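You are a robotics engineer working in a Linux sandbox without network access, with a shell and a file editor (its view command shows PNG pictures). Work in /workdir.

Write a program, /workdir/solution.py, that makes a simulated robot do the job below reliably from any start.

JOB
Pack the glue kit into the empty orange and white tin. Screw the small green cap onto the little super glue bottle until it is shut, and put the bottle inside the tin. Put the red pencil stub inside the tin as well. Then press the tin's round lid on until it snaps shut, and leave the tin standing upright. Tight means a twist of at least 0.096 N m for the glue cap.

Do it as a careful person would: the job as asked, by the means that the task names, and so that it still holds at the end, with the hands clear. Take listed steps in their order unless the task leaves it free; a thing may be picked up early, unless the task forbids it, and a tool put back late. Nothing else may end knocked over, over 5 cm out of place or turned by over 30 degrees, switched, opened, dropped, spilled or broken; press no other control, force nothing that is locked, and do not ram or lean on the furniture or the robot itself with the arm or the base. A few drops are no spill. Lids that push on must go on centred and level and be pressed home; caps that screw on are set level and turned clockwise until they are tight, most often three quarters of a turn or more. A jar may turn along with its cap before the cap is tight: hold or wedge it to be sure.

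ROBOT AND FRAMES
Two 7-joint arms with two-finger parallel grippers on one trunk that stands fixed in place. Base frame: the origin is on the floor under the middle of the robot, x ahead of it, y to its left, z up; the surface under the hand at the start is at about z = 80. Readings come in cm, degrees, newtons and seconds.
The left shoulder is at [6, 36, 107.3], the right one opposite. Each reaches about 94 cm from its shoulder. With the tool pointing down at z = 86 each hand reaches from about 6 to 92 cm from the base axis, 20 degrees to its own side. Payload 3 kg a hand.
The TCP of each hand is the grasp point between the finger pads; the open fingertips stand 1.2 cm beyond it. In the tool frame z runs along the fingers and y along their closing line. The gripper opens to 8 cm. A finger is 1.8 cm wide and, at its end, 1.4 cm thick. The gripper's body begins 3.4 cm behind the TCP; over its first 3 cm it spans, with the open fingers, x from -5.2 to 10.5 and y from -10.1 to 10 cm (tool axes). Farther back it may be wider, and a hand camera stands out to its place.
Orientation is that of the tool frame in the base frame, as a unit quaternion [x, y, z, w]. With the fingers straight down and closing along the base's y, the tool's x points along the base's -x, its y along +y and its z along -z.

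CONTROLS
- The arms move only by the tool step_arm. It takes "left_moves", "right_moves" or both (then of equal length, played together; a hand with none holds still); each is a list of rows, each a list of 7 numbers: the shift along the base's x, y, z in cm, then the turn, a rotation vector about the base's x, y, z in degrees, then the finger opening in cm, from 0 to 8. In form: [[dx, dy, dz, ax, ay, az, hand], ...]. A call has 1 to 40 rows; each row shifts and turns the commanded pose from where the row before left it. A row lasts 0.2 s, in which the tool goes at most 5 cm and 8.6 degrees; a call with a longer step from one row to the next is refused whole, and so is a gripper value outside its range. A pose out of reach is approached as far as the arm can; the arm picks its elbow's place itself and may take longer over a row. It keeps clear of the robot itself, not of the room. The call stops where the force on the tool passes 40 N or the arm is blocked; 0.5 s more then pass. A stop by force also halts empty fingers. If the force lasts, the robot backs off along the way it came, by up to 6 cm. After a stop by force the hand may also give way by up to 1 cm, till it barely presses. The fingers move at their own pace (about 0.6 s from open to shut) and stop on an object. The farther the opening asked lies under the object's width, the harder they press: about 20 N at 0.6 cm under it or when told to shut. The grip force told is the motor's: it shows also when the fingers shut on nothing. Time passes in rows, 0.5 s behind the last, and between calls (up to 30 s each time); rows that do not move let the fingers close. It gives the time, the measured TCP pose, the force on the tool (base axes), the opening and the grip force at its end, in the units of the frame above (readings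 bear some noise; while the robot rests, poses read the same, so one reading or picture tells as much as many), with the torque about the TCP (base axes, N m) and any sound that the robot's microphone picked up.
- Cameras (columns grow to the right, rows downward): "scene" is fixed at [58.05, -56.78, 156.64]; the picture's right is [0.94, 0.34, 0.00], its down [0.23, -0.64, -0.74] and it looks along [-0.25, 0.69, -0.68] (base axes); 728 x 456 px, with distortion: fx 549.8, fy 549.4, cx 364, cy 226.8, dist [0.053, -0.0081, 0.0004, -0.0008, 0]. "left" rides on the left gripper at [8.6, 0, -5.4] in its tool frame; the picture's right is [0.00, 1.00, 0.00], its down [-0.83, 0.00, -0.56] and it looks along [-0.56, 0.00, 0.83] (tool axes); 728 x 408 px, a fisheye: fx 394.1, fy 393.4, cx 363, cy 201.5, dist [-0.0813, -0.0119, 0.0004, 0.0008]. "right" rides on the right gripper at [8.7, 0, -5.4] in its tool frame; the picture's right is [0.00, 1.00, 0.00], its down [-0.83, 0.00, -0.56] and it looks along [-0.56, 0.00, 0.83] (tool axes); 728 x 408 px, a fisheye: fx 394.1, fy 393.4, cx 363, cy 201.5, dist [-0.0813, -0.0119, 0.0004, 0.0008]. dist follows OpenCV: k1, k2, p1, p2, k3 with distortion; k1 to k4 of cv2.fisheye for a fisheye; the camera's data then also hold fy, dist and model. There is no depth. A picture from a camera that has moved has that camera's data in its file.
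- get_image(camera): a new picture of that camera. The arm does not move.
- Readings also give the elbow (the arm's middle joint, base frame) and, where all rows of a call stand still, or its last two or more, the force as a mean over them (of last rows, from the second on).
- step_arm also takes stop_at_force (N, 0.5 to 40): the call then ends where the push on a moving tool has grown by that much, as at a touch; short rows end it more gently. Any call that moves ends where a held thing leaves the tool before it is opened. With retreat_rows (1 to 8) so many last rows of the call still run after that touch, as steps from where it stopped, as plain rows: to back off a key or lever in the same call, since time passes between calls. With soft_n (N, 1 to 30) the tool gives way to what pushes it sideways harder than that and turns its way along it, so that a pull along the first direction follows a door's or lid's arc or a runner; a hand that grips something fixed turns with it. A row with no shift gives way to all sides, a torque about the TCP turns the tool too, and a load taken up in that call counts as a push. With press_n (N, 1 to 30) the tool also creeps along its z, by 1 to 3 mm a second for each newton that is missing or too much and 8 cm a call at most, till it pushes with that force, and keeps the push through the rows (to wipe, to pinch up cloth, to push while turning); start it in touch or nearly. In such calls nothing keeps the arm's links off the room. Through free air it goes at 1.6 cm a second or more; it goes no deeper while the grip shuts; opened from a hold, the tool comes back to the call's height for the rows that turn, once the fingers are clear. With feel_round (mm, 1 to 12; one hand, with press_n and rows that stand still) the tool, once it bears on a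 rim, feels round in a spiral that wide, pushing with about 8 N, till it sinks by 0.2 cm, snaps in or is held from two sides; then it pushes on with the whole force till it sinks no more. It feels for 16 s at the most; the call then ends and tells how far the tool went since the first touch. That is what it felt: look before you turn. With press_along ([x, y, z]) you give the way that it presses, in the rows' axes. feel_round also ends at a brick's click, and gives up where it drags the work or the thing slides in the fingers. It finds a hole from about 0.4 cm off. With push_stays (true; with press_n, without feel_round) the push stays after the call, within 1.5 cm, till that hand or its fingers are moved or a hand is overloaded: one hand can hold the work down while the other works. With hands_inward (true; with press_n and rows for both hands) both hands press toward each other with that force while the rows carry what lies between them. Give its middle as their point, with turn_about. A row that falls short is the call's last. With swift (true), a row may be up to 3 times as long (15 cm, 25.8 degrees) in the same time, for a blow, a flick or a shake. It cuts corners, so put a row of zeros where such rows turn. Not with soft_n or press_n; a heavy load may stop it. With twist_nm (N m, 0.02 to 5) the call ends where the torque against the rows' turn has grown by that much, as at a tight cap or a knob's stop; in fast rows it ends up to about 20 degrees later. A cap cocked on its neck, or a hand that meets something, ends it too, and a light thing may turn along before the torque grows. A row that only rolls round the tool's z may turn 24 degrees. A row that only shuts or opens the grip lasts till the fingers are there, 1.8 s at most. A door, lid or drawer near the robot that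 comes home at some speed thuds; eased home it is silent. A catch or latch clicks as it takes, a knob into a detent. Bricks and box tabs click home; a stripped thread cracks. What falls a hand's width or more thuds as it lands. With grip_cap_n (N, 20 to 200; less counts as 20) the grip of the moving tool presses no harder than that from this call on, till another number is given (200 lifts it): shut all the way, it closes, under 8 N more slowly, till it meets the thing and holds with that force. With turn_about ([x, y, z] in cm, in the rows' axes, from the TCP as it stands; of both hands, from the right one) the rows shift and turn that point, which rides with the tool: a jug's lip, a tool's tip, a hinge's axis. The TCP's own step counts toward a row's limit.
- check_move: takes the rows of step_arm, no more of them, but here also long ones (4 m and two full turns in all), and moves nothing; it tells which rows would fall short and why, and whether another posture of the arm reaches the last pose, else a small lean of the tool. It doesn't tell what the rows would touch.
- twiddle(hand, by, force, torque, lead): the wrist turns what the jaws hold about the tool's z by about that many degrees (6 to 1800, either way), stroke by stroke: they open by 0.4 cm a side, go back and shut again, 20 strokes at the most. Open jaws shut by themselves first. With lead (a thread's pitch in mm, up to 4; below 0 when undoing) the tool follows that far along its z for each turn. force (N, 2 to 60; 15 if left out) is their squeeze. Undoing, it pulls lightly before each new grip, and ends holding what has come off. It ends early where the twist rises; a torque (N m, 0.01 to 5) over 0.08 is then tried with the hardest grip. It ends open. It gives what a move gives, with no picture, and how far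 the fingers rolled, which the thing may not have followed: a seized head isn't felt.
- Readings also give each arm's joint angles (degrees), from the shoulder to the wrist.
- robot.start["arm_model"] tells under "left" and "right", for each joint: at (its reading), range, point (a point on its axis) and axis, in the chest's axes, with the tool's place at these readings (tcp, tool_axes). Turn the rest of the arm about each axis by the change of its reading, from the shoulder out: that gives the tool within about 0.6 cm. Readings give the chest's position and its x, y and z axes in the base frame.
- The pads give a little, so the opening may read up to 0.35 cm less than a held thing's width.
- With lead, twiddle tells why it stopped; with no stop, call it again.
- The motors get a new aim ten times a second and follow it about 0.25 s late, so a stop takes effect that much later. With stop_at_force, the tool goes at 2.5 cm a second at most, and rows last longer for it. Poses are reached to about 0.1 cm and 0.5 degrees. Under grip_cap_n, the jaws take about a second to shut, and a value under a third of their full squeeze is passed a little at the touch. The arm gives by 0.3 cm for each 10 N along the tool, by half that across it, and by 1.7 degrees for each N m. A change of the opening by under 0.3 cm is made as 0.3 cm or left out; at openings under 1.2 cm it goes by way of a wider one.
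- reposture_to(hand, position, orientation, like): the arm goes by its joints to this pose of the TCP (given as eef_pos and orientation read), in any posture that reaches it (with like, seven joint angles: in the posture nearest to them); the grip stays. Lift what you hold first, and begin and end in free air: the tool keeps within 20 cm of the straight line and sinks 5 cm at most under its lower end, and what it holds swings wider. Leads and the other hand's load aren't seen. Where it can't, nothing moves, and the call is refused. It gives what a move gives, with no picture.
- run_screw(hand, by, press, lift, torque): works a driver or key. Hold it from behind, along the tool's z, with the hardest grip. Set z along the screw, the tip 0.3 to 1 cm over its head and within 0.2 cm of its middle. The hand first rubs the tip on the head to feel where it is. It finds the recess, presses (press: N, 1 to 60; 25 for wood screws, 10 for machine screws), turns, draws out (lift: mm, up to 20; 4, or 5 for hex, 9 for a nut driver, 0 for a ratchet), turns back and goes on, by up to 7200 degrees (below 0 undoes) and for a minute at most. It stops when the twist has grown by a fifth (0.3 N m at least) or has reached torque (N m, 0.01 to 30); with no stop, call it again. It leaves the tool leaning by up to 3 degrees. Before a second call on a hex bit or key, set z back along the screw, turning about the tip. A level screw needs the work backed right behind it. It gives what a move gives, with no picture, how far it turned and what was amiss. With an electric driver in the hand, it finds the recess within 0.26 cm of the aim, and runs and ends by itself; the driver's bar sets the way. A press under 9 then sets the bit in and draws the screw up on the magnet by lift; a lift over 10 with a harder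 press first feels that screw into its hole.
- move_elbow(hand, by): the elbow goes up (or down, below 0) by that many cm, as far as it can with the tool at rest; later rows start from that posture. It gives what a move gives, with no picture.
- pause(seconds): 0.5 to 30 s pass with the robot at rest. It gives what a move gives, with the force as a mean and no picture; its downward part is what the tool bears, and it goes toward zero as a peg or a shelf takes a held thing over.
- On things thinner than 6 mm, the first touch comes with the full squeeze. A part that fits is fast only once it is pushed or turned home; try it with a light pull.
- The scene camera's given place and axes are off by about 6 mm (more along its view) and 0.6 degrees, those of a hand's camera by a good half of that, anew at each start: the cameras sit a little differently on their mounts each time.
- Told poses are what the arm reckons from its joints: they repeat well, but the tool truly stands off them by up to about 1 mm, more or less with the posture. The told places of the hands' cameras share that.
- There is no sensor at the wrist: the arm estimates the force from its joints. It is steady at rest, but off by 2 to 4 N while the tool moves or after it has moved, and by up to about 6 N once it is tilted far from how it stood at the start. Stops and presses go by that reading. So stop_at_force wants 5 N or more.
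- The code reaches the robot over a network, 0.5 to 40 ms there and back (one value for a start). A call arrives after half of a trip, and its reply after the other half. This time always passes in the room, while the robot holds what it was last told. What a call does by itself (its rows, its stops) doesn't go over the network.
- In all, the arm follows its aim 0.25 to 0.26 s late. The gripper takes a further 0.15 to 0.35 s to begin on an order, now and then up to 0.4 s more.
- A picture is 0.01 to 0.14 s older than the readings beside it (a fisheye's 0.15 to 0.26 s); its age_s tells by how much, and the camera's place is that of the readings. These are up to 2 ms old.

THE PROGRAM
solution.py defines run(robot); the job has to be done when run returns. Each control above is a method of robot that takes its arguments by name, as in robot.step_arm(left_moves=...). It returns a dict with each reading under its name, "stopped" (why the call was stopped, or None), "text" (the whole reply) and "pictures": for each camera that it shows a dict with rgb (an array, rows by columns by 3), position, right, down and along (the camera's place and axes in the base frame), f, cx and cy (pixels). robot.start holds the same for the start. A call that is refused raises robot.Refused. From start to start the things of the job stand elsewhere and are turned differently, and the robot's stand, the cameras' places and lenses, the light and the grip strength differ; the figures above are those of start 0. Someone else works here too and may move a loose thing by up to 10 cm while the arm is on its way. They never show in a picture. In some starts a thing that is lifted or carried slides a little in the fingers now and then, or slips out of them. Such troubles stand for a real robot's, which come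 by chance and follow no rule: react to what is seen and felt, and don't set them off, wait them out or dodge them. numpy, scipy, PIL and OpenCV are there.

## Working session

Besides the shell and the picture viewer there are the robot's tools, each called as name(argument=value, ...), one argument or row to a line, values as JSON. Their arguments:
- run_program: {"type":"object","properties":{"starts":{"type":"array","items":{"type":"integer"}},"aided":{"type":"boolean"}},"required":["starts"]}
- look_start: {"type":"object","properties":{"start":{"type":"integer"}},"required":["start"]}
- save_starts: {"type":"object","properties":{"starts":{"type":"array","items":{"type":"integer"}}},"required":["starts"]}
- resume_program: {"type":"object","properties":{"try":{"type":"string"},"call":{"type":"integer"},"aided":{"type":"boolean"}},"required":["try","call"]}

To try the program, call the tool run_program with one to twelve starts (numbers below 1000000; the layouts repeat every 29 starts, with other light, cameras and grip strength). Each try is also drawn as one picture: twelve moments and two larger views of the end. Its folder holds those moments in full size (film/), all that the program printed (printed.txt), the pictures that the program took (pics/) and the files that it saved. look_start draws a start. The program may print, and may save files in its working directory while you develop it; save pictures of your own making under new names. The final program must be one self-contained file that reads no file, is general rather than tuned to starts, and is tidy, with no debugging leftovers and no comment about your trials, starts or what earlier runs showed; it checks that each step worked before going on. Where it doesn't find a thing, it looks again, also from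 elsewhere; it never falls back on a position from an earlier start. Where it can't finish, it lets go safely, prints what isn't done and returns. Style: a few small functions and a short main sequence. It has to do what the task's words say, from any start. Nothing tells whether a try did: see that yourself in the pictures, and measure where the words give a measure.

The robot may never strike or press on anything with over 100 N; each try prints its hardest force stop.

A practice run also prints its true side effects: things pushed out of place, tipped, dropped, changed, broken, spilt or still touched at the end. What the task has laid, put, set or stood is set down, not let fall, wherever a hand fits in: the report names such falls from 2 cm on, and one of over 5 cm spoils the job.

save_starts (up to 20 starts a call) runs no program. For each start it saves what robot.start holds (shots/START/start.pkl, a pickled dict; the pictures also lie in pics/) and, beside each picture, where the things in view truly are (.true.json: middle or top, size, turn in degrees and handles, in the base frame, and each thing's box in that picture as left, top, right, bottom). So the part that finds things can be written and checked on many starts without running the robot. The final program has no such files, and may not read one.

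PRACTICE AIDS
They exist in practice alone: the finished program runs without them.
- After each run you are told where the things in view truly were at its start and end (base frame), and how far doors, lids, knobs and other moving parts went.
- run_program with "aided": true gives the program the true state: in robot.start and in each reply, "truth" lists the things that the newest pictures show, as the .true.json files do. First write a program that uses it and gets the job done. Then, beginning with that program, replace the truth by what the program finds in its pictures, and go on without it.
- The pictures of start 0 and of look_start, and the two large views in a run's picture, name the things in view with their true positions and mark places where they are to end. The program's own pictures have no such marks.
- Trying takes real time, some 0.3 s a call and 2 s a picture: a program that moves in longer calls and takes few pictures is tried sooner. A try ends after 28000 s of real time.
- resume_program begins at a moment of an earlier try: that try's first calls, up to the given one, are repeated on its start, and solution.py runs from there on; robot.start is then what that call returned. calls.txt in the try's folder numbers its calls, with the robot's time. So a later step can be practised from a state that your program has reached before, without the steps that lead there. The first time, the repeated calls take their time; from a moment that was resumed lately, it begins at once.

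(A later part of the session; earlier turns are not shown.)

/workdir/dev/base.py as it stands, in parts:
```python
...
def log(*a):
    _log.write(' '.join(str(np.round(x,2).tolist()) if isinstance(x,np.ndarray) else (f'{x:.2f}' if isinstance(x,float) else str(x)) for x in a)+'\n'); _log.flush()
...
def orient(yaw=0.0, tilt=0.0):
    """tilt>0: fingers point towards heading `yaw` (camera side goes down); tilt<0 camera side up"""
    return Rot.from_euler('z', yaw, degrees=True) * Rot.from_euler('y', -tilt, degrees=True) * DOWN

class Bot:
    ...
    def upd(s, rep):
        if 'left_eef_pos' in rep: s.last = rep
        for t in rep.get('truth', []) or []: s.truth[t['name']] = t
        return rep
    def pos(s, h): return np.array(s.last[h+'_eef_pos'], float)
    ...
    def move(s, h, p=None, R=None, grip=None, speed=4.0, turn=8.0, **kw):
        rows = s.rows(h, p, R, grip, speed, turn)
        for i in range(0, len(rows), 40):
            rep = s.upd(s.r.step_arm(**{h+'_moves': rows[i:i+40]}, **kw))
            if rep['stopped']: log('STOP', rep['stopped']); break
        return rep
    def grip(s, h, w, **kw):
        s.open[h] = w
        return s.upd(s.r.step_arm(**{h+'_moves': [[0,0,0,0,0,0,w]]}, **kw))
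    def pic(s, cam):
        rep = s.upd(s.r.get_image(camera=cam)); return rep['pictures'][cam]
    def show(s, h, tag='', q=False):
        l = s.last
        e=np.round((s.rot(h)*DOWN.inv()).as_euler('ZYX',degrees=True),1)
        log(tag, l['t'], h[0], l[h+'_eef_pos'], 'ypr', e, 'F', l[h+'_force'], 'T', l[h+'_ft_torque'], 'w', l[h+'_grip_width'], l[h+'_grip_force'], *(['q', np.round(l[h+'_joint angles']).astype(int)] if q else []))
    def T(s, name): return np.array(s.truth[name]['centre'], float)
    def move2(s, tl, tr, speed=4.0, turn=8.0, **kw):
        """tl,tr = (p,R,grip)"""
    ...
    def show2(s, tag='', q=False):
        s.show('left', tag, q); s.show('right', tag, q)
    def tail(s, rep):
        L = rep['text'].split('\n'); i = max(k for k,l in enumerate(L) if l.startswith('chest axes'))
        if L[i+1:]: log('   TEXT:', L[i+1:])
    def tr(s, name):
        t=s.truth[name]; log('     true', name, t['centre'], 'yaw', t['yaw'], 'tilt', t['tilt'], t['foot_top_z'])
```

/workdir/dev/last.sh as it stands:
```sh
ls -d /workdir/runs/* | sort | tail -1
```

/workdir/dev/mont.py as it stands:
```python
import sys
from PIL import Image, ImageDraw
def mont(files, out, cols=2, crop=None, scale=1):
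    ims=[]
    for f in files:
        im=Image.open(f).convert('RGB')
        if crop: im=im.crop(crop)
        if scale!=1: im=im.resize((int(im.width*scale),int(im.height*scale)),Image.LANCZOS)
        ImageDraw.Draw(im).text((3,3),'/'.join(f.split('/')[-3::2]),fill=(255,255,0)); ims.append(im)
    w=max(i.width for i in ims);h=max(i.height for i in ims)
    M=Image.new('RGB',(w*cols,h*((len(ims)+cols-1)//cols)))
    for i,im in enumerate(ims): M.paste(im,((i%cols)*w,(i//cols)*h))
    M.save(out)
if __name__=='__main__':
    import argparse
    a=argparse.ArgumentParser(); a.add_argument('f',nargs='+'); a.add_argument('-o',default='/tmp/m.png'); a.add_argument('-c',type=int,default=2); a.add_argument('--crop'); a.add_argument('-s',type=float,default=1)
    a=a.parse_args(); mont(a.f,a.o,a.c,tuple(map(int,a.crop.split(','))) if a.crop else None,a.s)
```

```bash
cd /workdir; R=$(sh dev/last.sh); cat $R/log.txt; ls $R/pics/*.png | xargs -n1 basename | tr '\n' ' '; cat $R/calls.txt | tr '\n' ';'
```

```text
at cap 4.20 l [52.01, 30.06, 82.48] ypr [60.0, 0.1, -0.4] F [-0.2, -0.9, -0.4] T [0.07, 0.11, -0.31] w 4.00 0.20
grip 5.30 l [52.01, 30.06, 82.47] ypr [60.0, -0.2, 0.1] F [0.2, -0.7, 0.0] T [0.06, 0.03, -0.35] w 1.58 20.20
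up 6.50 l [51.93, 29.91, 92.02] ypr [60.0, -0.2, 0.1] F [-0.9, -0.7, -2.2] T [-0.01, -0.17, -0.4] w 1.58 19.80
     true glue cap [51.9, 29.9, 90.9] yaw -90.00 tilt 0 [89.5, 92.3]
over 8.70 l [59.02, 43.86, 90.84] ypr [60.0, -0.2, 0.1] F [0.2, -0.4, 0.9] T [0.06, -0.06, -0.35] w 1.58 19.50
     true glue cap [59.0, 43.8, 89.8] yaw -90.00 tilt 0 [88.4, 91.2]
     true super glue bottle [59.0, 43.9, 83.9] yaw 48.00 tilt 0 [80.0, 87.8]
STOP stopped in row 30 (left hand): the force on the tool changed by as much as was asked; the commanded pose now lies on the row's line, as far along as the tool got
   TEXT: ["stopped in row 30 (left hand): the force on the tool changed by as much as was asked; the commanded pose now lies on the row's line, as far along as the tool got"]
touch 15.30 l [59.11, 43.91, 88.27] ypr [60.0, -0.2, 0.1] F [-1.4, -0.7, 0.3] T [-0.13, -0.11, -0.3] w 1.58 19.80 q [-14, 15, 6, 130, -3, 35, 54]
     true glue cap [59.1, 43.8, 87.2] yaw -90.00 tilt 0 [85.8, 88.6]
     true super glue bottle [59.0, 43.9, 83.9] yaw 48.00 tilt 0 [80.0, 87.8]
["left joints allow a turn about the tool's z of"] [[300.0, -70.0]]
{'name': 'glue cap', 'centre': [59.1, 43.8, 87.2], 'size': [1.6, 1.6, 2.8], 'yaw': -90.0, 'tilt': 0, 'foot_top_z': [85.8, 88.6]}
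turn 16.80 l [59.09, 43.95, 88.24] ypr [30.1, -0.1, -0.0] F [-1.5, -0.1, 7.3] T [0.19, -0.29, -0.37] w 1.58 20.20 q [-18, 15, 10, 130, -4, 35, 25]
     true glue cap [59.0, 43.9, 87.2] yaw -120.00 tilt 0 [85.8, 88.6]
     true super glue bottle [59.1, 43.9, 83.9] yaw 41.00 tilt 0 [80.0, 87.8]
turn 18.30 l [59.06, 43.91, 87.99] ypr [0.1, -0.1, -0.0] F [-1.8, -0.6, 6.9] T [-0.08, -0.22, -0.35] w 1.58 19.70 q [-22, 16, 14, 130, -6, 35, -4]
     true glue cap [59.0, 43.9, 86.9] yaw -150.00 tilt 0 [85.5, 88.3]
     true super glue bottle [59.0, 43.9, 83.9] yaw 34.00 tilt 0 [80.0, 87.8]
turn 19.90 l [59.09, 43.83, 87.97] ypr [-30.3, -0.3, 0.1] F [-1.7, -0.1, 5.1] T [-0.09, -0.19, -0.27] w 1.58 20.10 q [-26, 16, 18, 130, -8, 34, -33]
     true glue cap [59.0, 43.9, 86.9] yaw 180.00 tilt 0 [85.5, 88.3]
     true super glue bottle [59.0, 43.9, 83.9] yaw 31.00 tilt 0 [80.0, 87.8]
turn 21.40 l [59.07, 43.84, 87.96] ypr [-60.0, -0.1, 0.2] F [0.0, 0.5, 3.9] T [-0.26, 0.1, -0.48] w 1.58 19.80 q [-31, 16, 22, 130, -11, 35, -61]
     true glue cap [59.0, 43.9, 86.9] yaw 150.00 tilt 0 [85.5, 88.3]
     true super glue bottle [59.0, 43.9, 83.9] yaw 29.00 tilt 0 [80.0, 87.8]
turn 22.90 l [59.14, 43.91, 87.95] ypr [-89.8, -0.2, -0.0] F [-1.0, -1.0, 6.6] T [-0.09, -0.02, -0.33] w 1.58 19.50 q [-35, 17, 26, 130, -13, 35, -89]
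     true glue cap [59.1, 44.0, 86.9] yaw 119.00 tilt 0 [85.5, 88.3]
     true super glue bottle [59.1, 44.0, 83.9] yaw 26.00 tilt 1 [80.0, 87.8]
turn 24.40 l [59.07, 43.84, 87.93] ypr [-120.1, 0.3, 0.2] F [-1.3, 1.2, 7.6] T [-0.21, 0.01, -0.16] w 1.58 19.50 q [-40, 18, 30, 130, -16, 35, -117]
     true glue cap [59.1, 43.9, 86.9] yaw 89.00 tilt 0 [85.5, 88.3]
     true super glue bottle [59.1, 43.9, 83.9] yaw 24.00 tilt 0 [80.0, 87.8]
turn 26.00 l [59.13, 43.92, 87.92] ypr [-150.1, 0.1, 0.0] F [-0.5, -0.1, 5.1] T [-0.05, -0.05, -0.3] w 1.58 20.00 q [-44, 19, 35, 130, -19, 36, -146]
     true glue cap [59.2, 44.0, 86.9] yaw 59.00 tilt 0 [85.4, 88.3]
     true super glue bottle [59.2, 44.0, 83.9] yaw 21.00 tilt 0 [80.0, 87.8]
turn 27.50 l [59.12, 43.93, 87.9] ypr [-180.0, 0.0, 0.0] F [-0.6, -0.3, 5.4] T [-0.14, 0.03, -0.3] w 1.58 20.20 q [-49, 20, 40, 129, -22, 37, -173]
     true glue cap [59.2, 43.9, 86.8] yaw 29.00 tilt 0 [85.4, 88.2]
     true super glue bottle [59.2, 43.9, 83.9] yaw 20.00 tilt 0 [80.0, 87.8]
{'name': 'glue cap', 'centre': [59.2, 43.9, 86.8], 'size': [1.6, 1.6, 2.8], 'yaw': 29.0, 'tilt': 0, 'foot_top_z': [85.4, 88.2]}
000_left.png 000_right.png 000_scene.png 002_left.png 007_left.png 009_left.png 011_left.png 013_left.png 016_left.png 018_left.png 020_left.png 022_left.png 025_left.png 027_left.png 029_left.png 031_left.png 034_left.png 1 2.2 s step_arm;2 2.2 s get_image;3 3.1 s step_arm;4 4.2 s step_arm;5 5.3 s step_arm;6 5.3 s get_image;7 6.5 s step_arm;8 6.5 s get_image;9 8.0 s step_arm;10 8.0 s get_image;11 8.7 s step_arm;12 8.7 s get_image;13 15.3 s step_arm;14 15.3 s get_image;15 16.8 s step_arm;16 16.8 s get_image;17 18.3 s step_arm;18 18.3 s get_image;19 19.9 s step_arm;20 19.9 s get_image;21 21.4 s step_arm;22 21.4 s get_image;23 22.9 s step_arm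;24 22.9 s get_image;25 24.4 s step_arm;26 24.5 s get_image;27 26.0 s step_arm;28 26.0 s get_image;29 27.5 s step_arm;30 27.5 s get_image;
```

```bash
cd /workdir; cat > dev/e7.py <<'E'
def run(robot):
    b = Bot(robot); h='left'
    b.open[h]=0
    def st(tag):
        b.show(h,tag); b.pic(h); c=b.truth['glue cap']; t=b.truth['super glue bottle']
        log('      cap',c['foot_top_z'],c['yaw'],'bottle',t['centre'],t['yaw'],t['tilt'],'rel',(c['yaw']-t['yaw'])%360)
    for f in (6,25):
        b.grip(h,3.0)
        b.upd(robot.step_arm(left_moves=[[0,0,0,0,0,20,3.0]]*12)); st('back')
        b.grip(h,0)
        for i in range(6):
            rep=b.upd(robot.step_arm(left_moves=[[0,0,0,0,0,-8,0]]*5,press_n=f)); b.tail(rep); st('turn %d'%f)
E
cat dev/base.py dev/e7.py > solution.py
```

```text
(no output)
```

resume_program(
  try="runs/008_start0",
  call=30,
  aided=true,
)

```text
start 0: the program ran to its end; ended at 57 s after 32 calls; force stops 0; side effects: super glue is still touched; super glue/cap is still touched; picture: runs/009_start0/film.png
truly, at the start (base frame, cm): super glue bottle middle [59.0, 43.9, 83.9], turned 48.0 degrees; wood varnish tin middle [38.9, -1.5, 85.8], turned 120.0 degrees; pencil stub middle [48.5, 16.2, 80.4], turned -35.0 degrees; glue cap middle [52.0, 30.0, 81.4], turned -90.0 degrees; sanding block middle [62.5, -7.0, 81.5], turned -82.0 degrees; lid middle [48.0, -18.0, 80.2], turned -90.0 degrees
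truly, at the end (base frame, cm): super glue bottle middle [59.4, 43.9, 83.9], turned 92.0 degrees; wood varnish tin middle [38.9, -1.5, 85.8], turned 120.0 degrees; pencil stub middle [48.5, 16.2, 80.4], turned -35.0 degrees; glue cap middle [59.4, 43.9, 86.7], turned -62.0 degrees; pine spacer block middle [76.5, 45.0, 80.9], turned -10.0 degrees; clamping batten middle [84.5, 45.0, 80.9], turned -84.0 degrees; sanding block middle [62.5, -7.0, 81.5], turned -82.0 degrees; lid middle [48.0, -18.0, 80.2], turned -90.0 degrees; caliper slider middle [91.3, 15.2, 80.8], slid to 0.0 (shut 0.0, open 15.0)
truly, parts that move: bar clamp screw handle turns from -432 (shut) to 4032 (open) degrees: 0 at the start, 0 to 0 on the way, 0 at the end; caliper slider slides from 0 (shut) to 150 (open) mm: 0 at the start, 0 to 0 on the way, 0 at the end; caliper power button slides from 0 (shut) to 1 (open) mm: -0 at the start, -0 to -0 on the way, -0 at the end; caliper zero button slides from 0 (shut) to 1 (open) mm: -0 at the start, -0 to -0 on the way, -0 at the end
```

```bash
cd /workdir; R=$(sh dev/last.sh); cat $R/log.txt;  P=runs/008_start0/pics; python3 dev/mont.py $P/007_left.png $P/013_left.png $P/016_left.png $P/034_left.png -c 4 --crop 240,130,490,408 -s 1.6
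```

```text
back 32.00 l [59.03, 43.93, 87.64] ypr [60.3, 0.1, -0.1] F [-1.1, 0.2, -0.2] T [-0.14, -0.03, -0.13] w 2.98 0.10
      cap [85.4, 88.2] 29.00 bottle [59.1, 44.0, 83.9] 19.00 0 rel 10.00
turn 6 34.80 l [59.09, 43.87, 87.65] ypr [20.1, -0.2, 0.2] F [0.5, -0.1, 4.7] T [-0.14, -0.18, -0.16] w 1.58 20.20
      cap [85.4, 88.2] -11.00 bottle [59.2, 43.9, 83.9] 15.00 0 rel 334.00
turn 6 36.40 l [59.1, 43.88, 87.63] ypr [-20.0, 0.0, 0.2] F [0.8, -0.2, 3.9] T [-0.03, 0.16, -0.37] w 1.60 20.00
      cap [85.4, 88.2] -51.00 bottle [59.2, 43.8, 83.9] 12.00 0 rel 297.00
turn 6 37.90 l [59.13, 43.85, 87.61] ypr [-59.8, 0.0, 0.3] F [-0.2, 1.0, 5.5] T [-0.02, -0.1, -0.33] w 1.60 20.10
      cap [85.4, 88.2] -91.00 bottle [59.2, 43.8, 83.9] 10.00 0 rel 259.00
turn 6 39.40 l [59.16, 43.83, 87.59] ypr [-99.8, 0.4, 0.3] F [0.1, -0.1, 6.1] T [-0.23, -0.1, -0.15] w 1.60 20.10
      cap [85.3, 88.2] -131.00 bottle [59.1, 43.8, 83.9] 8.00 0 rel 221.00
turn 6 40.90 l [59.1, 43.89, 87.6] ypr [-139.9, 0.2, 0.3] F [0.0, -0.6, 6.8] T [-0.19, -0.07, -0.43] w 1.60 20.40
      cap [85.3, 88.2] -170.00 bottle [59.0, 43.8, 83.9] -27.00 0 rel 217.00
turn 6 42.60 l [59.12, 43.86, 87.6] ypr [179.8, 0.3, 0.1] F [0.0, -2.3, 5.4] T [-0.19, -0.14, -0.2] w 1.60 19.90
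      cap [85.3, 88.2] 149.00 bottle [59.1, 43.9, 83.9] -67.00 1 rel 216.00
back 47.00 l [59.01, 43.9, 87.28] ypr [60.5, 0.0, 0.0] F [0.1, -0.6, -0.8] T [0.0, 0.04, -0.45] w 2.99 0.10
      cap [85.4, 88.2] 149.00 bottle [59.1, 43.9, 83.9] -67.00 0 rel 216.00
turn 25 49.70 l [59.33, 43.92, 86.77] ypr [20.2, -0.6, 0.1] F [-0.5, -0.3, 22.4] T [0.02, 0.06, -0.19] w 1.58 19.50
      cap [85.3, 88.1] 124.00 bottle [59.3, 43.9, 83.9] -84.00 1 rel 208.00
turn 25 51.20 l [59.36, 43.96, 86.25] ypr [-19.8, -0.6, 0.3] F [-1.5, 1.5, 22.4] T [-0.2, 0.06, -0.16] w 1.62 20.00
      cap [85.3, 88.1] 93.00 bottle [59.4, 44.0, 83.9] -113.00 0 rel 206.00
turn 25 52.80 l [59.41, 43.86, 86.16] ypr [-60.1, -0.1, 0.8] F [0.9, -1.4, 24.2] T [0.06, 0.07, -0.31] w 1.62 19.90
      cap [85.3, 88.1] 56.00 bottle [59.4, 43.9, 83.9] -150.00 1 rel 206.00
turn 25 54.30 l [59.39, 43.88, 86.14] ypr [-99.8, 0.2, 0.9] F [-0.3, -1.5, 25.4] T [-0.23, -0.17, -0.24] w 1.62 20.40
      cap [85.3, 88.1] 17.00 bottle [59.4, 43.9, 83.9] 171.00 1 rel 206.00
turn 25 55.80 l [59.36, 43.85, 86.14] ypr [-139.9, 0.8, 0.5] F [0.0, 0.0, 23.9] T [-0.16, -0.08, 0.0] w 1.62 19.60
      cap [85.3, 88.2] -23.00 bottle [59.4, 43.9, 83.9] 131.00 1 rel 206.00
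turn 25 57.30 l [59.4, 43.87, 86.14] ypr [-179.8, 0.6, -0.1] F [-0.2, -1.2, 25.9] T [-0.08, -0.02, -0.46] w 1.62 19.40
      cap [85.3, 88.1] -62.00 bottle [59.4, 43.9, 83.9] 92.00 0 rel 206.00
```

View /tmp/m.png

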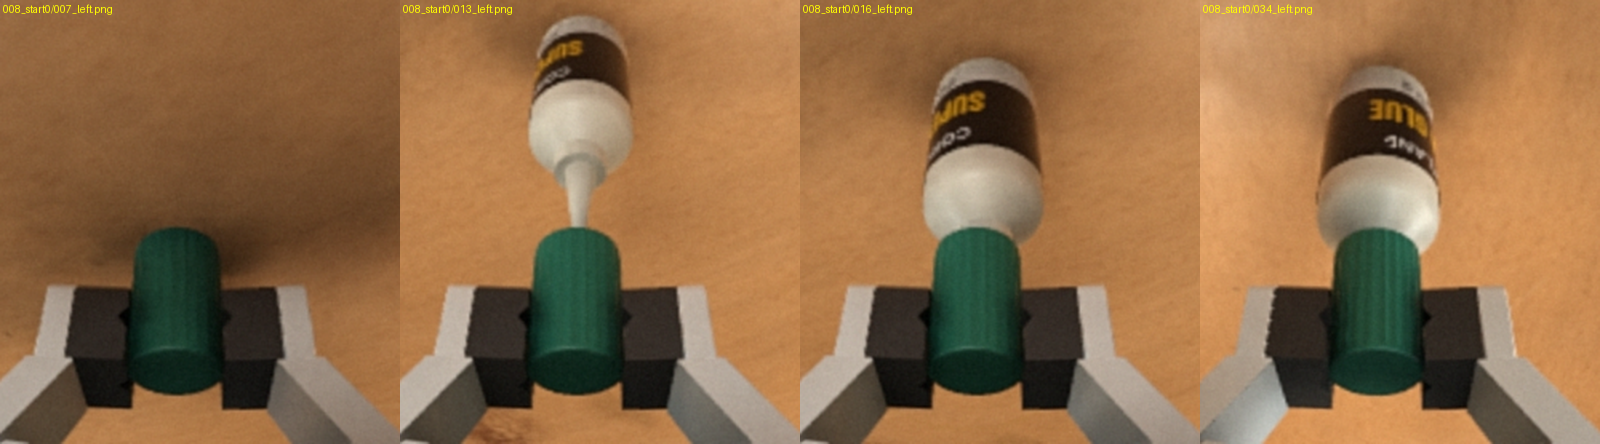

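```bash
cd /workdir; sed -n '28,50p' runs/009_start0/calls.txt | tr '\n' ';'; cat > dev/e7.py <<'E'
def run(robot):
    b = Bot(robot); h='left'
    b.open[h]=0
    def st(tag):
        b.show(h,tag); b.pic(h); c=b.truth['glue cap']; t=b.truth['super glue bottle']
        log('      cap',c['foot_top_z'],c['yaw'],'bottle',t['centre'],t['yaw'],t['tilt'],'rel',(c['yaw']-t['yaw'])%360)
    st('begin')
    b.grip(h,3.0)
    b.upd(robot.step_arm(left_moves=[[0,0,0,0,0,20,3.0]]*6)); st('back')
    rep=b.grip(h,0,grip_cap_n=60); b.tail(rep); st('grip60')
    rep=b.upd(robot.step_arm(left_moves=[[0,0,0,0,0,0,0]]*8,press_n=28)); b.tail(rep); st('press')
    for tw in (0.05,0.05,0.05,0.05,0.1,0.1):
        rep=b.upd(robot.step_arm(left_moves=[[0,0,0,0,0,-1,0]]*40,twist_nm=tw)); b.tail(rep); st('tw %s'%tw)
        b.upd(robot.pause(seconds=1)); b.show(h,'   pause')
    b.grip(h,3.0);b.upd(robot.pause(seconds=1)); st('open')
E
cat dev/base.py dev/e7.py > solution.py
```

```text
28 26.0 s get_image;29 27.5 s step_arm;30 27.5 s get_image;31 29.1 s step_arm;32 32.0 s step_arm;33 32.0 s get_image;34 33.3 s step_arm;35 34.8 s step_arm;36 34.8 s get_image;37 36.4 s step_arm;38 36.4 s get_image;39 37.9 s step_arm;40 37.9 s get_image;41 39.4 s step_arm;42 39.4 s get_image;43 40.9 s step_arm;44 41.0 s get_image;45 42.6 s step_arm;46 42.6 s get_image;47 44.1 s step_arm;48 47.0 s step_arm;49 47.0 s get_image;50 48.2 s step_arm;
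```

resume_program(
  try="runs/009_start0",
  call=40,
  aided=true,
)

```text
start 0: the program ran to its end; ended at 80 s after 29 calls; force stops 0; side effects: none; picture: runs/010_start0/film.png
truly, at the start (base frame, cm): super glue bottle middle [59.0, 43.9, 83.9], turned 48.0 degrees; wood varnish tin middle [38.9, -1.5, 85.8], turned 120.0 degrees; pencil stub middle [48.5, 16.2, 80.4], turned -35.0 degrees; glue cap middle [52.0, 30.0, 81.4], turned -90.0 degrees; sanding block middle [62.5, -7.0, 81.5], turned -82.0 degrees; lid middle [48.0, -18.0, 80.2], turned -90.0 degrees
truly, at the end (base frame, cm): super glue bottle middle [59.2, 44.1, 83.9], turned -80.0 degrees; wood varnish tin middle [38.9, -1.5, 85.8], turned 120.0 degrees; pencil stub middle [48.5, 16.2, 80.4], turned -35.0 degrees; glue cap middle [59.2, 44.1, 86.8], turned 172.0 degrees; pine spacer block middle [76.5, 45.0, 80.9], turned -10.0 degrees; clamping batten middle [84.5, 45.0, 80.9], turned -84.0 degrees; sanding block middle [62.5, -7.0, 81.5], turned -82.0 degrees; lid middle [48.0, -18.0, 80.2], turned -90.0 degrees; caliper slider middle [91.3, 15.2, 80.8], slid to 0.0 (shut 0.0, open 15.0)
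truly, parts that move: caliper slider slides from 0 (shut) to 150 (open) mm: 0 at the start, 0 to 0 on the way, 0 at the end
```

```bash
cd /workdir; R=$(sh dev/last.sh); grep -v '^STOP' $R/log.txt | cut -c1-220
```

```text
begin 37.90 l [59.13, 43.85, 87.62] ypr [-59.8, -0.0, 0.2] F [-0.4, 1.1, 5.2] T [-0.03, -0.12, -0.33] w 1.60 20.40
      cap [85.4, 88.2] -91.00 bottle [59.2, 43.8, 83.9] 10.00 0 rel 259.00
back 41.00 l [59.0, 43.88, 87.25] ypr [60.7, -0.1, -0.1] F [-0.2, 0.2, -1.1] T [-0.32, -0.05, -0.24] w 2.99 0.10
      cap [85.4, 88.2] -91.00 bottle [59.1, 43.7, 83.9] 10.00 0 rel 259.00
grip60 42.10 l [59.0, 43.85, 87.24] ypr [59.9, -0.1, -0.1] F [0.1, -0.3, -1.0] T [-0.1, 0.05, -0.34] w 1.60 19.90
      cap [85.4, 88.2] -91.00 bottle [59.0, 43.8, 83.9] 10.00 1 rel 259.00
press 44.20 l [59.27, 43.93, 86.32] ypr [59.9, -0.5, -0.5] F [-1.5, -0.8, 21.5] T [0.03, -0.01, -0.29] w 1.58 19.80
      cap [85.3, 88.2] -94.00 bottle [59.2, 43.8, 83.9] 10.00 1 rel 256.00
   TEXT: ['stopped in row 5 (left hand): the torque grew by the amount asked; the commanded pose is now the measured one']
tw 0.05 45.80 l [59.33, 43.9, 86.29] ypr [56.5, -0.2, -0.3] F [-0.7, -0.5, 1.9] T [-0.17, -0.06, -0.27] w 1.58 20.20
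      cap [85.4, 88.2] -98.00 bottle [59.3, 43.8, 83.9] 10.00 1 rel 252.00
   pause 47.30 l [59.31, 43.92, 86.29] ypr [56.5, -0.2, -0.3] F [-0.6, -0.5, 1.5] T [-0.17, -0.09, -0.27] w 1.58 20.10
   TEXT: ['stopped in row 4 (left hand): the torque grew by the amount asked; the commanded pose is now the measured one']
tw 0.05 48.60 l [59.32, 43.9, 86.29] ypr [53.9, -0.3, -0.2] F [-1.3, -0.2, 1.2] T [-0.06, -0.23, -0.29] w 1.58 19.60
      cap [85.4, 88.2] -100.00 bottle [59.2, 43.8, 83.9] 8.00 1 rel 252.00
   pause 50.10 l [59.32, 43.9, 86.29] ypr [53.8, -0.3, -0.2] F [-1.4, -0.2, 1.0] T [-0.07, -0.23, -0.28] w 1.58 20.10
   TEXT: ['stopped in row 3 (left hand): the torque grew by the amount asked; the commanded pose is now the measured one']
tw 0.05 51.10 l [59.33, 43.9, 86.29] ypr [52.9, -0.3, -0.2] F [-1.0, -0.4, 0.1] T [-0.25, -0.13, -0.26] w 1.58 19.90
      cap [85.4, 88.2] -101.00 bottle [59.3, 43.8, 83.9] 7.00 1 rel 252.00
   pause 52.60 l [59.33, 43.9, 86.29] ypr [52.9, -0.3, -0.2] F [-0.9, -0.4, 0.0] T [-0.26, -0.12, -0.26] w 1.58 20.10
   TEXT: ['stopped in row 8 (left hand): the torque grew by the amount asked; the commanded pose is now the measured one']
tw 0.05 54.70 l [59.33, 43.95, 86.29] ypr [46.7, -0.3, -0.2] F [-0.3, 0.3, 0.4] T [-0.18, 0.14, -0.24] w 1.58 20.00
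      cap [85.4, 88.2] -108.00 bottle [59.2, 43.8, 83.9] 0.00 1 rel 252.00
   pause 56.30 l [59.33, 43.94, 86.29] ypr [46.7, -0.3, -0.2] F [-0.3, 0.3, 0.4] T [-0.17, 0.14, -0.24] w 1.58 19.90
tw 0.1 65.60 l [59.35, 43.96, 86.28] ypr [6.3, -0.3, -0.1] F [-0.5, -0.3, -0.7] T [-0.16, -0.04, -0.23] w 1.58 19.70
      cap [85.4, 88.2] -148.00 bottle [59.2, 43.9, 83.9] -40.00 1 rel 252.00
   pause 67.10 l [59.35, 43.97, 86.28] ypr [6.4, -0.3, -0.1] F [-0.3, -0.6, -0.7] T [-0.13, -0.01, -0.22] w 1.58 20.20
tw 0.1 76.00 l [59.37, 43.92, 86.28] ypr [-33.5, -0.3, -0.2] F [0.3, -0.3, -1.2] T [-0.08, -0.09, -0.41] w 1.58 20.20
      cap [85.4, 88.2] 172.00 bottle [59.2, 44.0, 83.9] -80.00 1 rel 252.00
   pause 77.50 l [59.36, 43.95, 86.28] ypr [-33.5, -0.3, -0.2] F [0.4, -0.4, -1.6] T [-0.1, -0.09, -0.43] w 1.58 19.80
open 80.20 l [59.36, 43.95, 86.28] ypr [-33.5, -0.3, -0.2] F [0.1, -0.5, -1.7] T [-0.1, -0.1, -0.42] w 2.98 0.10
      cap [85.4, 88.2] 172.00 bottle [59.2, 44.1, 83.9] -80.00 0 rel 252.00
```

```bash
cd /workdir; cat > dev/e7.py <<'E'
def run(robot):
    b = Bot(robot); h='left'
    b.open[h]=0
    def st(tag):
        b.show(h,tag); b.pic(h); c=b.truth['glue cap']; t=b.truth['super glue bottle']
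        log('      cap',c['foot_top_z'],c['yaw'],'bottle',t['centre'],t['yaw'],t['tilt'],'rel',(c['yaw']-t['yaw'])%360)
    b.grip(h,3.0)
    b.upd(robot.step_arm(left_moves=[[0,0,0.05,0,0,20,3.0]]*6))
    for w,kw in ((1.4,{}),(1.0,{}),(0.6,{}),(0.3,{}),(0.1,{}),(0,dict(grip_cap_n=200)),(0,dict(grip_cap_n=50)),(0.3,dict(grip_cap_n=50))):
        b.grip(h,3.0)
        rep=b.grip(h,w,**kw); b.upd(robot.pause(seconds=1.5)); log(w,kw,b.last['left_grip_width'],b.last['left_grip_force'])
    b.grip(h,3.0,grip_cap_n=200)
    rep=b.upd(robot.twiddle(hand=h,by=120,force=40,torque=0.13,lead=2)); b.tail(rep); st('twiddle'); log([k for k in rep if not k.startswith(('left','right'))])
E
cat dev/base.py dev/e7.py > solution.py
```

```text
(no output)
```

resume_program(
  try="runs/009_start0",
  call=40,
  aided=true,
)

```text
start 0: the program ran to its end; ended at 88 s after 29 calls; force stops 0; side effects: none; picture: runs/011_start0/film.png
truly, at the start (base frame, cm): super glue bottle middle [59.0, 43.9, 83.9], turned 48.0 degrees; wood varnish tin middle [38.9, -1.5, 85.8], turned 120.0 degrees; pencil stub middle [48.5, 16.2, 80.4], turned -35.0 degrees; glue cap middle [52.0, 30.0, 81.4], turned -90.0 degrees; sanding block middle [62.5, -7.0, 81.5], turned -82.0 degrees; lid middle [48.0, -18.0, 80.2], turned -90.0 degrees
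truly, at the end (base frame, cm): super glue bottle middle [58.9, 44.0, 83.9], turned -110.0 degrees; wood varnish tin middle [38.9, -1.5, 85.8], turned 120.0 degrees; pencil stub middle [48.5, 16.2, 80.4], turned -35.0 degrees; glue cap middle [58.9, 44.0, 86.8], turned 149.0 degrees; pine spacer block middle [76.5, 45.0, 80.9], turned -10.0 degrees; clamping batten middle [84.5, 45.0, 80.9], turned -84.0 degrees; sanding block middle [62.5, -7.0, 81.5], turned -82.0 degrees; lid middle [48.0, -18.0, 80.2], turned -90.0 degrees; caliper slider middle [91.3, 15.2, 80.8], slid to 0.0 (shut 0.0, open 15.0)
truly, parts that move: caliper slider slides from 0 (shut) to 150 (open) mm: 0 at the start, 0 to 0 on the way, 0 at the end
```

```bash
cd /workdir; R=$(sh dev/last.sh); grep -v '^STOP' $R/log.txt | cut -c1-420
```

```text
1.40 {} 1.62 4.80
1.00 {} 1.60 20.50
0.60 {} 1.60 20.00
0.30 {} 1.60 20.00
0.10 {} 1.60 20.30
0 {'grip_cap_n': 200} 1.60 19.90
0 {'grip_cap_n': 50} 1.60 20.00
0.30 {'grip_cap_n': 50} 1.60 20.00
   TEXT: ['fingers rolled: 120.0', 'strokes: 2']
twiddle 88.00 l [58.96, 43.98, 87.55] ypr [-60.2, -0.1, 0.1] F [-0.6, -0.5, 0.2] T [-0.14, -0.22, -0.21] w 2.58 0.00
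      cap [85.4, 88.2] 149.00 bottle [58.9, 44.0, 83.9] -110.00 0 rel 259.00
['stopped', 'text', 't', 'chest position', 'chest axes', 'fingers rolled', 'strokes', 'truth', 'pictures']
```

```bash
cd /workdir; cat > dev/e8.py <<'E'
def run(robot):
    b = Bot(robot); h='left'; Z=np.array([0,0,1.0]); F=np.array([1,1,0.0])
    tin=b.T('wood varnish tin'); pen=b.T('pencil stub'); yaw=b.truth['pencil stub']['yaw']
    R=orient(0)
    b.move('right',[45,-35,110],R)
    g=tin*F+np.array([0,4.9,0])
    b.move(h,g+Z*100,R,4); b.pic(h); b.tr('wood varnish tin')
    b.move(h,g+Z*91.3,speed=2); rep=b.grip(h,0); b.show(h,'rim'); b.pic(h); b.tr('wood varnish tin')
    b.move(h,g+Z*92.3,speed=0.5); b.show(h,'lift');b.pic(h); b.tr('wood varnish tin')
    b.move(h,g+Z*92.3+[8,0,0],speed=1); b.pic(h); b.tr('wood varnish tin')
    b.move(h,g+Z*91.3+[8,0,0],speed=0.3); b.grip(h,4); b.move(h,b.pos(h)+Z*10); b.pic(h); b.tr('wood varnish tin')
    tin=b.T('wood varnish tin')
    b.move(h,pen*F+Z*100,orient(yaw),3); b.pic(h); b.move(h,pen*F+Z*83); b.move(h,pen*F+Z*81.35,speed=0.6); b.grip(h,0); b.show(h,'pen'); b.pic(h)
    b.move(h,pen*F+Z*98); b.move(h,tin*F+Z*98); b.pic(h); b.tr('pencil stub'); b.move(h,tin*F+Z*89.5,speed=2)
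    rep=b.move(h,tin*F+Z*87,speed=0.1,stop_at_force=5); b.show(h,'in'); b.pic(h); b.tr('pencil stub')
    rep=b.grip(h,2.5); b.tail(rep); b.move(h,tin*F+Z*102); b.pic(h); b.tr('pencil stub')
    b.move(h,tin*F+Z*102+[8,0,0],orient(0,-30),8); b.pic(h)
E
cat dev/base.py dev/e8.py > solution.py
```

```text
(no output)
```

run_program(
  starts=[0],
  aided=true,
)

```text
start 0: the program ran to its end; ended at 32 s after 31 calls; force stops 0; side effects: none; picture: runs/012_start0/film.png
truly, at the start (base frame, cm): super glue bottle middle [59.0, 43.9, 83.9], turned 48.0 degrees; wood varnish tin middle [38.9, -1.5, 85.8], turned 120.0 degrees; pencil stub middle [48.5, 16.2, 80.4], turned -35.0 degrees; glue cap middle [52.0, 30.0, 81.4], turned -90.0 degrees; sanding block middle [62.5, -7.0, 81.5], turned -82.0 degrees; lid middle [48.0, -18.0, 80.2], turned -90.0 degrees
truly, at the end (base frame, cm): super glue bottle middle [59.0, 43.9, 83.9], turned 48.0 degrees; wood varnish tin middle [47.0, -1.6, 85.8], turned 122.0 degrees; pencil stub middle [47.0, -1.6, 80.8], turned -35.0 degrees; sanding block middle [62.5, -7.0, 81.5], turned -82.0 degrees; lid middle [48.0, -18.0, 80.2], turned -90.0 degrees; bar clamp screw handle middle [76.4, 2.1, 81.3], turned to 0.0 degrees (shut -432.0, open 4032.0); torn glue card middle [65.6, -24.7, 80.0], turned -15.0 degrees; bar clamp pad middle [80.6, -8.6, 81.3], slid to 0.0 (shut -0.3, open 2.8); bar clamp clutch lever middle [83.1, -2.9, 81.3], turned to -0.0 degrees (shut 0.0, open 14.0); bar clamp jaw middle [84.6, -4.1, 81.3], slid to 12.25 (shut 3.0, open 32.5); glue cap middle [52.0, 30.0, 81.4], turned -90.0 degrees; card shim middle [78.5, -22.5, 80.0], turned -78.0 degrees; bar clamp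 middle [81.9, -0.8, 81.3], turned -68.0 degrees; maple test piece middle [64.0, -53.5, 80.9], turned -86.0 degrees; digital caliper middle [90.4, 8.1, 80.4], turned -89.0 degrees; card shim middle [81.0, -28.5, 80.0], turned -110.0 degrees
truly, parts that move: bar clamp screw handle turns from -432 (shut) to 4032 (open) degrees: 0 at the start, 0 to 0 on the way, 0 at the end; bar clamp pad slides from -3 (shut) to 28 (open) mm: 0 at the start, 0 to 0 on the way, 0 at the end; bar clamp clutch lever turns from 0 (shut) to 14 (open) degrees: -0 at the start, -0 to -0 on the way, -0 at the end; bar clamp jaw slides from 30 (shut) to 325 (open) mm: 122.5 at the start, 122.5 to 122.5 on the way, 122.5 at the end; caliper slider slides from 0 (shut) to 150 (open) mm: 0 at the start, 0 to 0 on the way, 0 at the end
```

```bash
cd /workdir; R=$(sh dev/last.sh); grep -v '^STOP' $R/log.txt | cut -c1-220; python3 dev/mont.py $(ls $R/pics/*_left.png | sed -n '3p;8,12p') -c 3 -s 0.8
```

```text
     true wood varnish tin [38.9, -1.5, 85.8] yaw 120.00 tilt 0 [80.0, 91.7]
rim 7.30 l [38.93, 3.41, 91.26] ypr [0.0, 0.0, 0.0] F [-0.9, -1.0, 0.1] T [-0.02, -0.05, -0.4] w 0.34 19.90
     true wood varnish tin [39.0, -1.6, 85.9] yaw 121.00 tilt 0 [80.0, 91.7]
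lift 8.50 l [38.91, 3.45, 92.31] ypr [0.0, 0.0, 0.1] F [-0.9, -0.6, -2.4] T [-0.06, -0.27, -0.42] w 0.34 20.20
     true wood varnish tin [39.0, -1.6, 86.9] yaw 122.00 tilt 0 [81.0, 92.8]
     true wood varnish tin [47.0, -1.7, 86.9] yaw 122.00 tilt 0 [81.0, 92.8]
     true wood varnish tin [46.9, -1.6, 85.8] yaw 121.00 tilt 0 [80.0, 91.7]
pen 19.40 l [48.47, 16.21, 81.42] ypr [-35.2, 0.1, -0.1] F [-1.7, -0.6, 1.0] T [-0.06, -0.3, -0.33] w 0.68 20.20
     true pencil stub [47.0, -1.6, 97.0] yaw -35.00 tilt 0 [96.6, 97.4]
in 27.60 l [46.92, -1.58, 88.27] ypr [-35.2, 0.1, -0.1] F [-0.4, 0.2, -0.4] T [-0.15, 0.01, -0.45] w 0.68 20.10
     true pencil stub [47.0, -1.6, 87.3] yaw -35.00 tilt 0 [86.9, 87.7]
     true pencil stub [47.0, -1.6, 80.8] yaw -35.00 tilt 0 [80.4, 81.2]
```

View /tmp/m.png

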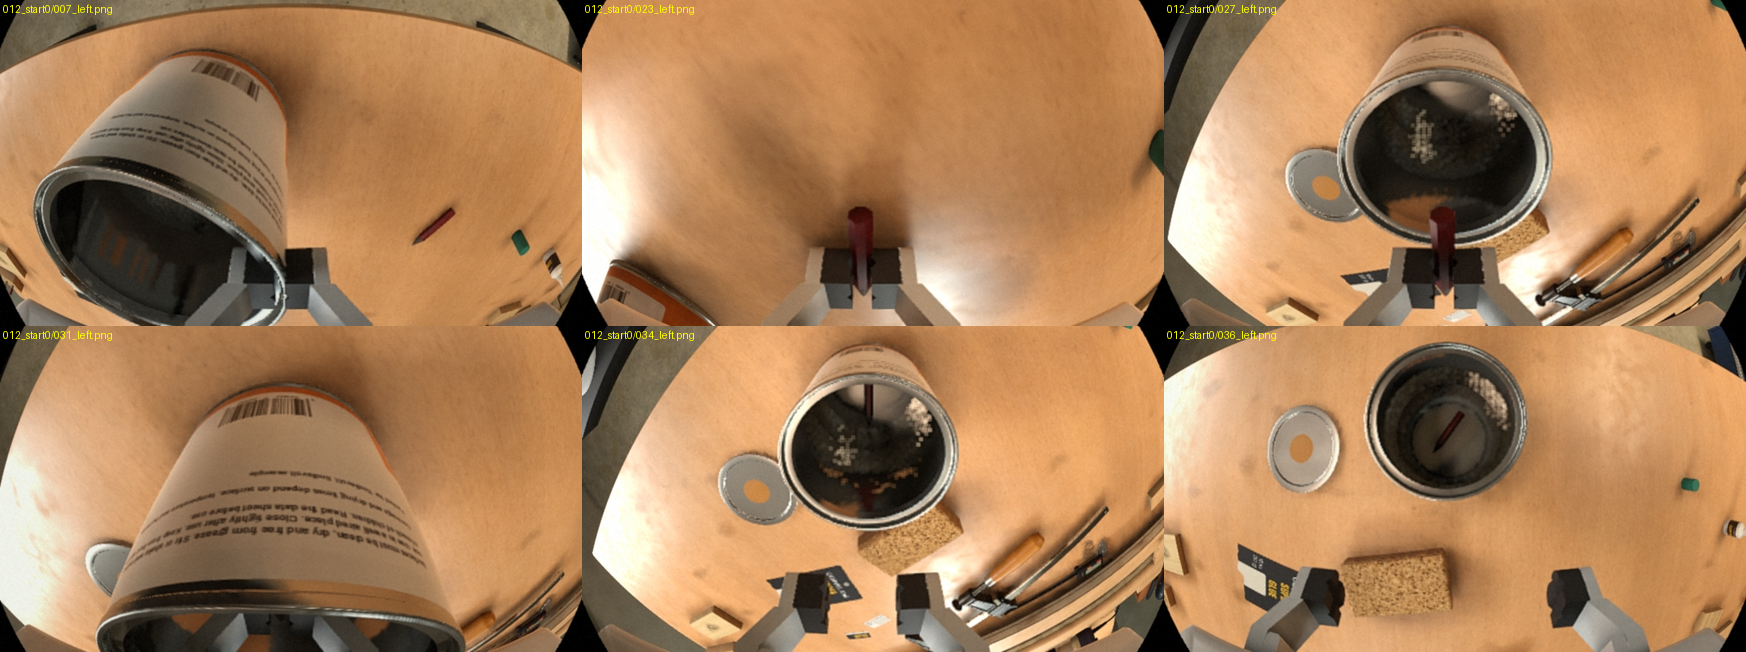

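```bash
cd /workdir; cat > dev/e9.py <<'E'
def run(robot):
    b = Bot(robot); h='left'; o='right'; Z=np.array([0,0,1.0])
    b.open[h]=0
    def rel():
        b.pic(o); c=b.truth['glue cap']; t=b.truth['super glue bottle']
        log('      cap',c['centre'],c['yaw'],c['tilt'],'bottle',t['centre'],t['yaw'],t['tilt'],'rel',(c['yaw']-t['yaw'])%360)
    b.move(h,b.pos(h)+Z*4,speed=1); b.show(h,'lift',True); b.pic(h)
    S=np.array([55,18,101.0]); RA=orient(-90,45); RB=orient(90,45)
    zA=RA.apply([0,0,1]); zB=RB.apply([0,0,1])
    b.move(h,b.pos(h)+Z*8)
    b.move2((S,RA,0),(S+zA*5.3-zB*12,RB,6)); b.show2('V',True); b.pic(h); rel(); b.pic('scene')
    b.move(o,S+zA*5.3,speed=2); b.show2('in',True); b.pic(h); rel()
    b.grip(o,0); b.show2('held'); b.pic(h); rel(); b.pic('scene')
    for i in range(8):
        rep=b.upd(robot.step_arm(left_moves=[[0,0,0,*(zA*2.5),0]]*2)); b.tail(rep)
        log('turn',5*(i+1),'TA',float(np.dot(b.last['left_ft_torque'],zA)),'TB',float(np.dot(b.last['right_ft_torque'],zA)),'FB',b.last['right_force'],'w',b.last['left_grip_width'],b.last['right_grip_width']); rel()
    b.upd(robot.pause(seconds=1)); log('pause','TA',float(np.dot(b.last['left_ft_torque'],zA)),'TB',float(np.dot(b.last['right_ft_torque'],zA)))
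    b.grip(h,3); b.upd(robot.pause(seconds=1)); log('open','TA',float(np.dot(b.last['left_ft_torque'],zA)),'TB',float(np.dot(b.last['right_ft_torque'],zA))); rel()
    rep=b.upd(robot.twiddle(hand=h,by=60,force=40,torque=0.13,lead=2)); b.tail(rep); rel()
    b.grip(h,0)
    for tw in (0.12,0.15,0.2):
        rep=b.upd(robot.step_arm(left_moves=[[0,0,0,*(-zA*0),3]])); b.grip(h,0)
        rep=b.upd(robot.step_arm(left_moves=[[0,0,0,*(zA*1),0]]*15,twist_nm=tw)); b.tail(rep)
        log('tw',tw,'TA',float(np.dot(b.last['left_ft_torque'],zA)),'TB',float(np.dot(b.last['right_ft_torque'],zA))); rel()
    b.grip(o,6); b.move(o,S+zA*5.3-zB*12); b.move(h,None,orient(-90)); b.pic(h); rel()
E
cat dev/base.py dev/e9.py > solution.py
```

```text
(no output)
```

resume_program(
  try="runs/009_start0",
  call=46,
  aided=true,
)

```text
start 0: the program ran to its end; ended at 98 s after 54 calls; force stops 0; side effects: super glue/cap is still touched; picture: runs/013_start0/film.png
truly, at the start (base frame, cm): super glue bottle middle [59.0, 43.9, 83.9], turned 48.0 degrees; wood varnish tin middle [38.9, -1.5, 85.8], turned 120.0 degrees; pencil stub middle [48.5, 16.2, 80.4], turned -35.0 degrees; glue cap middle [52.0, 30.0, 81.4], turned -90.0 degrees; sanding block middle [62.5, -7.0, 81.5], turned -82.0 degrees; lid middle [48.0, -18.0, 80.2], turned -90.0 degrees
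truly, at the end (base frame, cm): super glue bottle middle [55.1, 18.1, 97.1], turned 35.0 degrees; wood varnish tin middle [38.9, -1.5, 85.8], turned 120.0 degrees; pencil stub middle [48.5, 16.2, 80.4], turned -35.0 degrees; glue cap middle [55.0, 18.1, 99.9], turned -133.0 degrees; sanding block middle [62.5, -7.0, 81.5], turned -82.0 degrees; bar clamp screw handle middle [76.4, 2.1, 81.3], turned to 0.0 degrees (shut -432.0, open 4032.0); lid middle [48.0, -18.0, 80.2], turned -90.0 degrees; bar clamp pad middle [80.6, -8.6, 81.3], slid to 0.0 (shut -0.3, open 2.8); bar clamp clutch lever middle [83.1, -2.9, 81.3], turned to -0.0 degrees (shut 0.0, open 14.0); bar clamp jaw middle [84.6, -4.1, 81.3], slid to 12.25 (shut 3.0, open 32.5); pine spacer block middle [76.5, 45.0, 80.9], turned -10.0 degrees; caliper power button middle [90.5, 17.0, 81.6], slid to -0.0 (shut 0.0, open 0.1); caliper zero button middle [90.5, 14.7, 81.6], slid to -0.0 (shut 0.0, open 0.1); torn glue card middle [65.6, -24.7, 80.0], turned -15.0 degrees; caliper slider middle [91.3, 15.2, 80.8], slid to 0.0 (shut 0.0, open 15.0); digital caliper middle [90.4, 8.1, 80.4], turned -89.0 degrees
truly, parts that move: caliper slider slides from 0 (shut) to 150 (open) mm: 0 at the start, 0 to 0 on the way, 0 at the end; bar clamp screw handle turns from -432 (shut) to 4032 (open) degrees: 0 at the start, 0 to 0 on the way, 0 at the end; bar clamp pad slides from -3 (shut) to 28 (open) mm: 0 at the start, 0 to 0 on the way, 0 at the end; bar clamp clutch lever turns from 0 (shut) to 14 (open) degrees: -0 at the start, -0 to -0 on the way, -0 at the end; bar clamp jaw slides from 30 (shut) to 325 (open) mm: 122.5 at the start, 122.5 to 122.5 on the way, 122.5 at the end; caliper zero button slides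 from 0 (shut) to 1 (open) mm: -0 at the start, -0 to -0 on the way, -0 at the end; caliper power button slides from 0 (shut) to 1 (open) mm: -0 at the start, -0 to -0 on the way, -0 at the end
```

```bash
cd /workdir; R=$(sh dev/last.sh); grep -v '^STOP' $R/log.txt | cut -c1-250; python3 dev/mont.py $(ls $R/pics/*.png | sed -n '4,10p;11,12p') -c 3 -s 0.8
```

```text
lift 43.90 l [59.01, 43.87, 91.18] ypr [179.8, 0.2, -0.0] F [-0.6, -0.4, -1.7] T [-0.22, -0.18, -0.44] w 1.60 20.40 q [-48, 15, 39, 130, -15, 40, -178]
V 48.00 l [54.98, 18.02, 100.88] ypr [-90.0, -45.2, -0.1] F [-0.5, 0.7, -0.4] T [-0.09, -0.03, -0.28] w 1.60 19.90 q [-40, 0, 48, 133, 58, 56, -119]
V 48.00 r [55.01, 5.87, 105.8] ypr [90.3, -45.3, -0.1] F [2.8, -2.9, 0.9] T [-0.08, 0.3, 0.29] w 6.00 0.10 q [33, 9, 2, 117, 60, 42, -98]
      cap [55.0, 17.4, 100.3] -130.00 45 bottle [55.0, 15.4, 98.3] 16.00 45 rel 214.00
in 49.80 l [54.98, 18.03, 100.88] ypr [-90.0, -45.0, -0.2] F [-0.2, 1.1, -0.5] T [-0.26, 0.08, -0.27] w 1.60 19.80 q [-40, 0, 48, 133, 58, 56, -120]
in 49.80 r [54.98, 14.19, 97.29] ypr [90.0, -45.1, 0.0] F [2.6, -2.4, 0.4] T [-0.09, 0.29, 0.11] w 6.00 0.00 q [37, 24, 7, 108, 66, 32, -101]
      cap [55.0, 17.4, 100.4] -130.00 45 bottle [54.9, 15.4, 98.3] 16.00 45 rel 214.00
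held 51.10 l [55.0, 18.05, 100.88] ypr [-90.0, -45.1, 0.0] F [0.1, 1.3, -0.3] T [-0.28, 0.05, -0.29] w 1.60 20.50
held 51.10 r [54.98, 14.19, 97.26] ypr [90.0, -45.1, 0.0] F [2.4, -2.4, 0.5] T [-0.13, 0.32, 0.08] w 2.47 20.10
      cap [55.0, 17.4, 100.4] -130.00 45 bottle [55.0, 15.4, 98.3] 16.00 45 rel 214.00
turn 5 TA 0.13 TB -0.13 FB [1.2, -2.9, -1.3] w 1.60 2.47
      cap [55.0, 17.4, 100.4] -134.00 45 bottle [55.0, 15.4, 98.3] 16.00 45 rel 210.00
turn 10 TA 0.11 TB -0.11 FB [2.1, -2.3, -1.1] w 1.60 2.47
      cap [55.0, 17.4, 100.4] -140.00 45 bottle [55.0, 15.4, 98.3] 16.00 45 rel 204.00
turn 15 TA 0.08 TB -0.10 FB [2.5, -2.2, -2.2] w 1.58 2.47
      cap [55.0, 17.4, 100.4] -142.00 45 bottle [55.0, 15.4, 98.3] 16.00 45 rel 202.00
turn 20 TA -0.04 TB -0.07 FB [2.2, -2.7, -2.0] w 1.58 2.47
      cap [55.0, 17.4, 100.3] -146.00 45 bottle [55.0, 15.4, 98.3] 16.00 45 rel 198.00
turn 25 TA -0.14 TB -0.10 FB [2.0, -2.6, -0.5] w 1.58 2.47
      cap [55.0, 17.4, 100.4] -149.00 45 bottle [55.0, 15.4, 98.3] 16.00 45 rel 195.00
turn 30 TA 0.03 TB -0.14 FB [2.0, -2.2, -1.2] w 1.58 2.47
      cap [55.0, 17.4, 100.3] -153.00 45 bottle [55.0, 15.4, 98.3] 16.00 45 rel 191.00
turn 35 TA 0.12 TB -0.20 FB [2.4, -1.9, -0.4] w 1.60 2.47
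      cap [55.0, 17.4, 100.3] -154.00 45 bottle [55.0, 15.4, 98.3] 16.00 45 rel 190.00
turn 40 TA 0.22 TB -0.25 FB [2.4, -1.5, -0.4] w 1.60 2.47
      cap [55.0, 17.4, 100.3] -154.00 45 bottle [55.0, 15.4, 98.3] 16.00 45 rel 190.00
pause TA 0.21 TB -0.23
open TA 0.28 TB -0.34
      cap [55.0, 17.4, 100.3] -154.00 45 bottle [55.0, 15.4, 98.3] 17.00 45 rel 189.00
   TEXT: ['fingers rolled: 2.0', 'strokes: 2', 'stopped: the twist at the wrist rose to the torque asked for']
      cap [55.0, 17.4, 100.3] -154.00 45 bottle [55.0, 15.4, 98.3] 17.00 45 rel 189.00
   TEXT: ['stopped in row 3 (left hand): the torque grew by the amount asked; the commanded pose is now the measured one']
tw 0.12 TA 0.27 TB -0.59
      cap [55.0, 17.4, 100.3] -154.00 45 bottle [55.0, 15.4, 98.3] 16.00 45 rel 190.00
   TEXT: ['stopped in row 3 (left hand): the torque grew by the amount asked; the commanded pose is now the measured one']
tw 0.15 TA 0.21 TB -0.42
      cap [55.0, 17.4, 100.3] -155.00 45 bottle [55.0, 15.4, 98.3] 16.00 45 rel 189.00
   TEXT: ['stopped in row 4 (left hand): the torque grew by the amount asked; the commanded pose is now the measured one']
tw 0.20 TA 0.40 TB -0.45
      cap [55.1, 17.4, 100.3] -154.00 45 bottle [55.0, 15.4, 98.3] 16.00 45 rel 190.00
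      cap [55.0, 18.1, 99.9] -133.00 0 bottle [55.1, 18.1, 97.1] 35.00 0 rel 192.00
```

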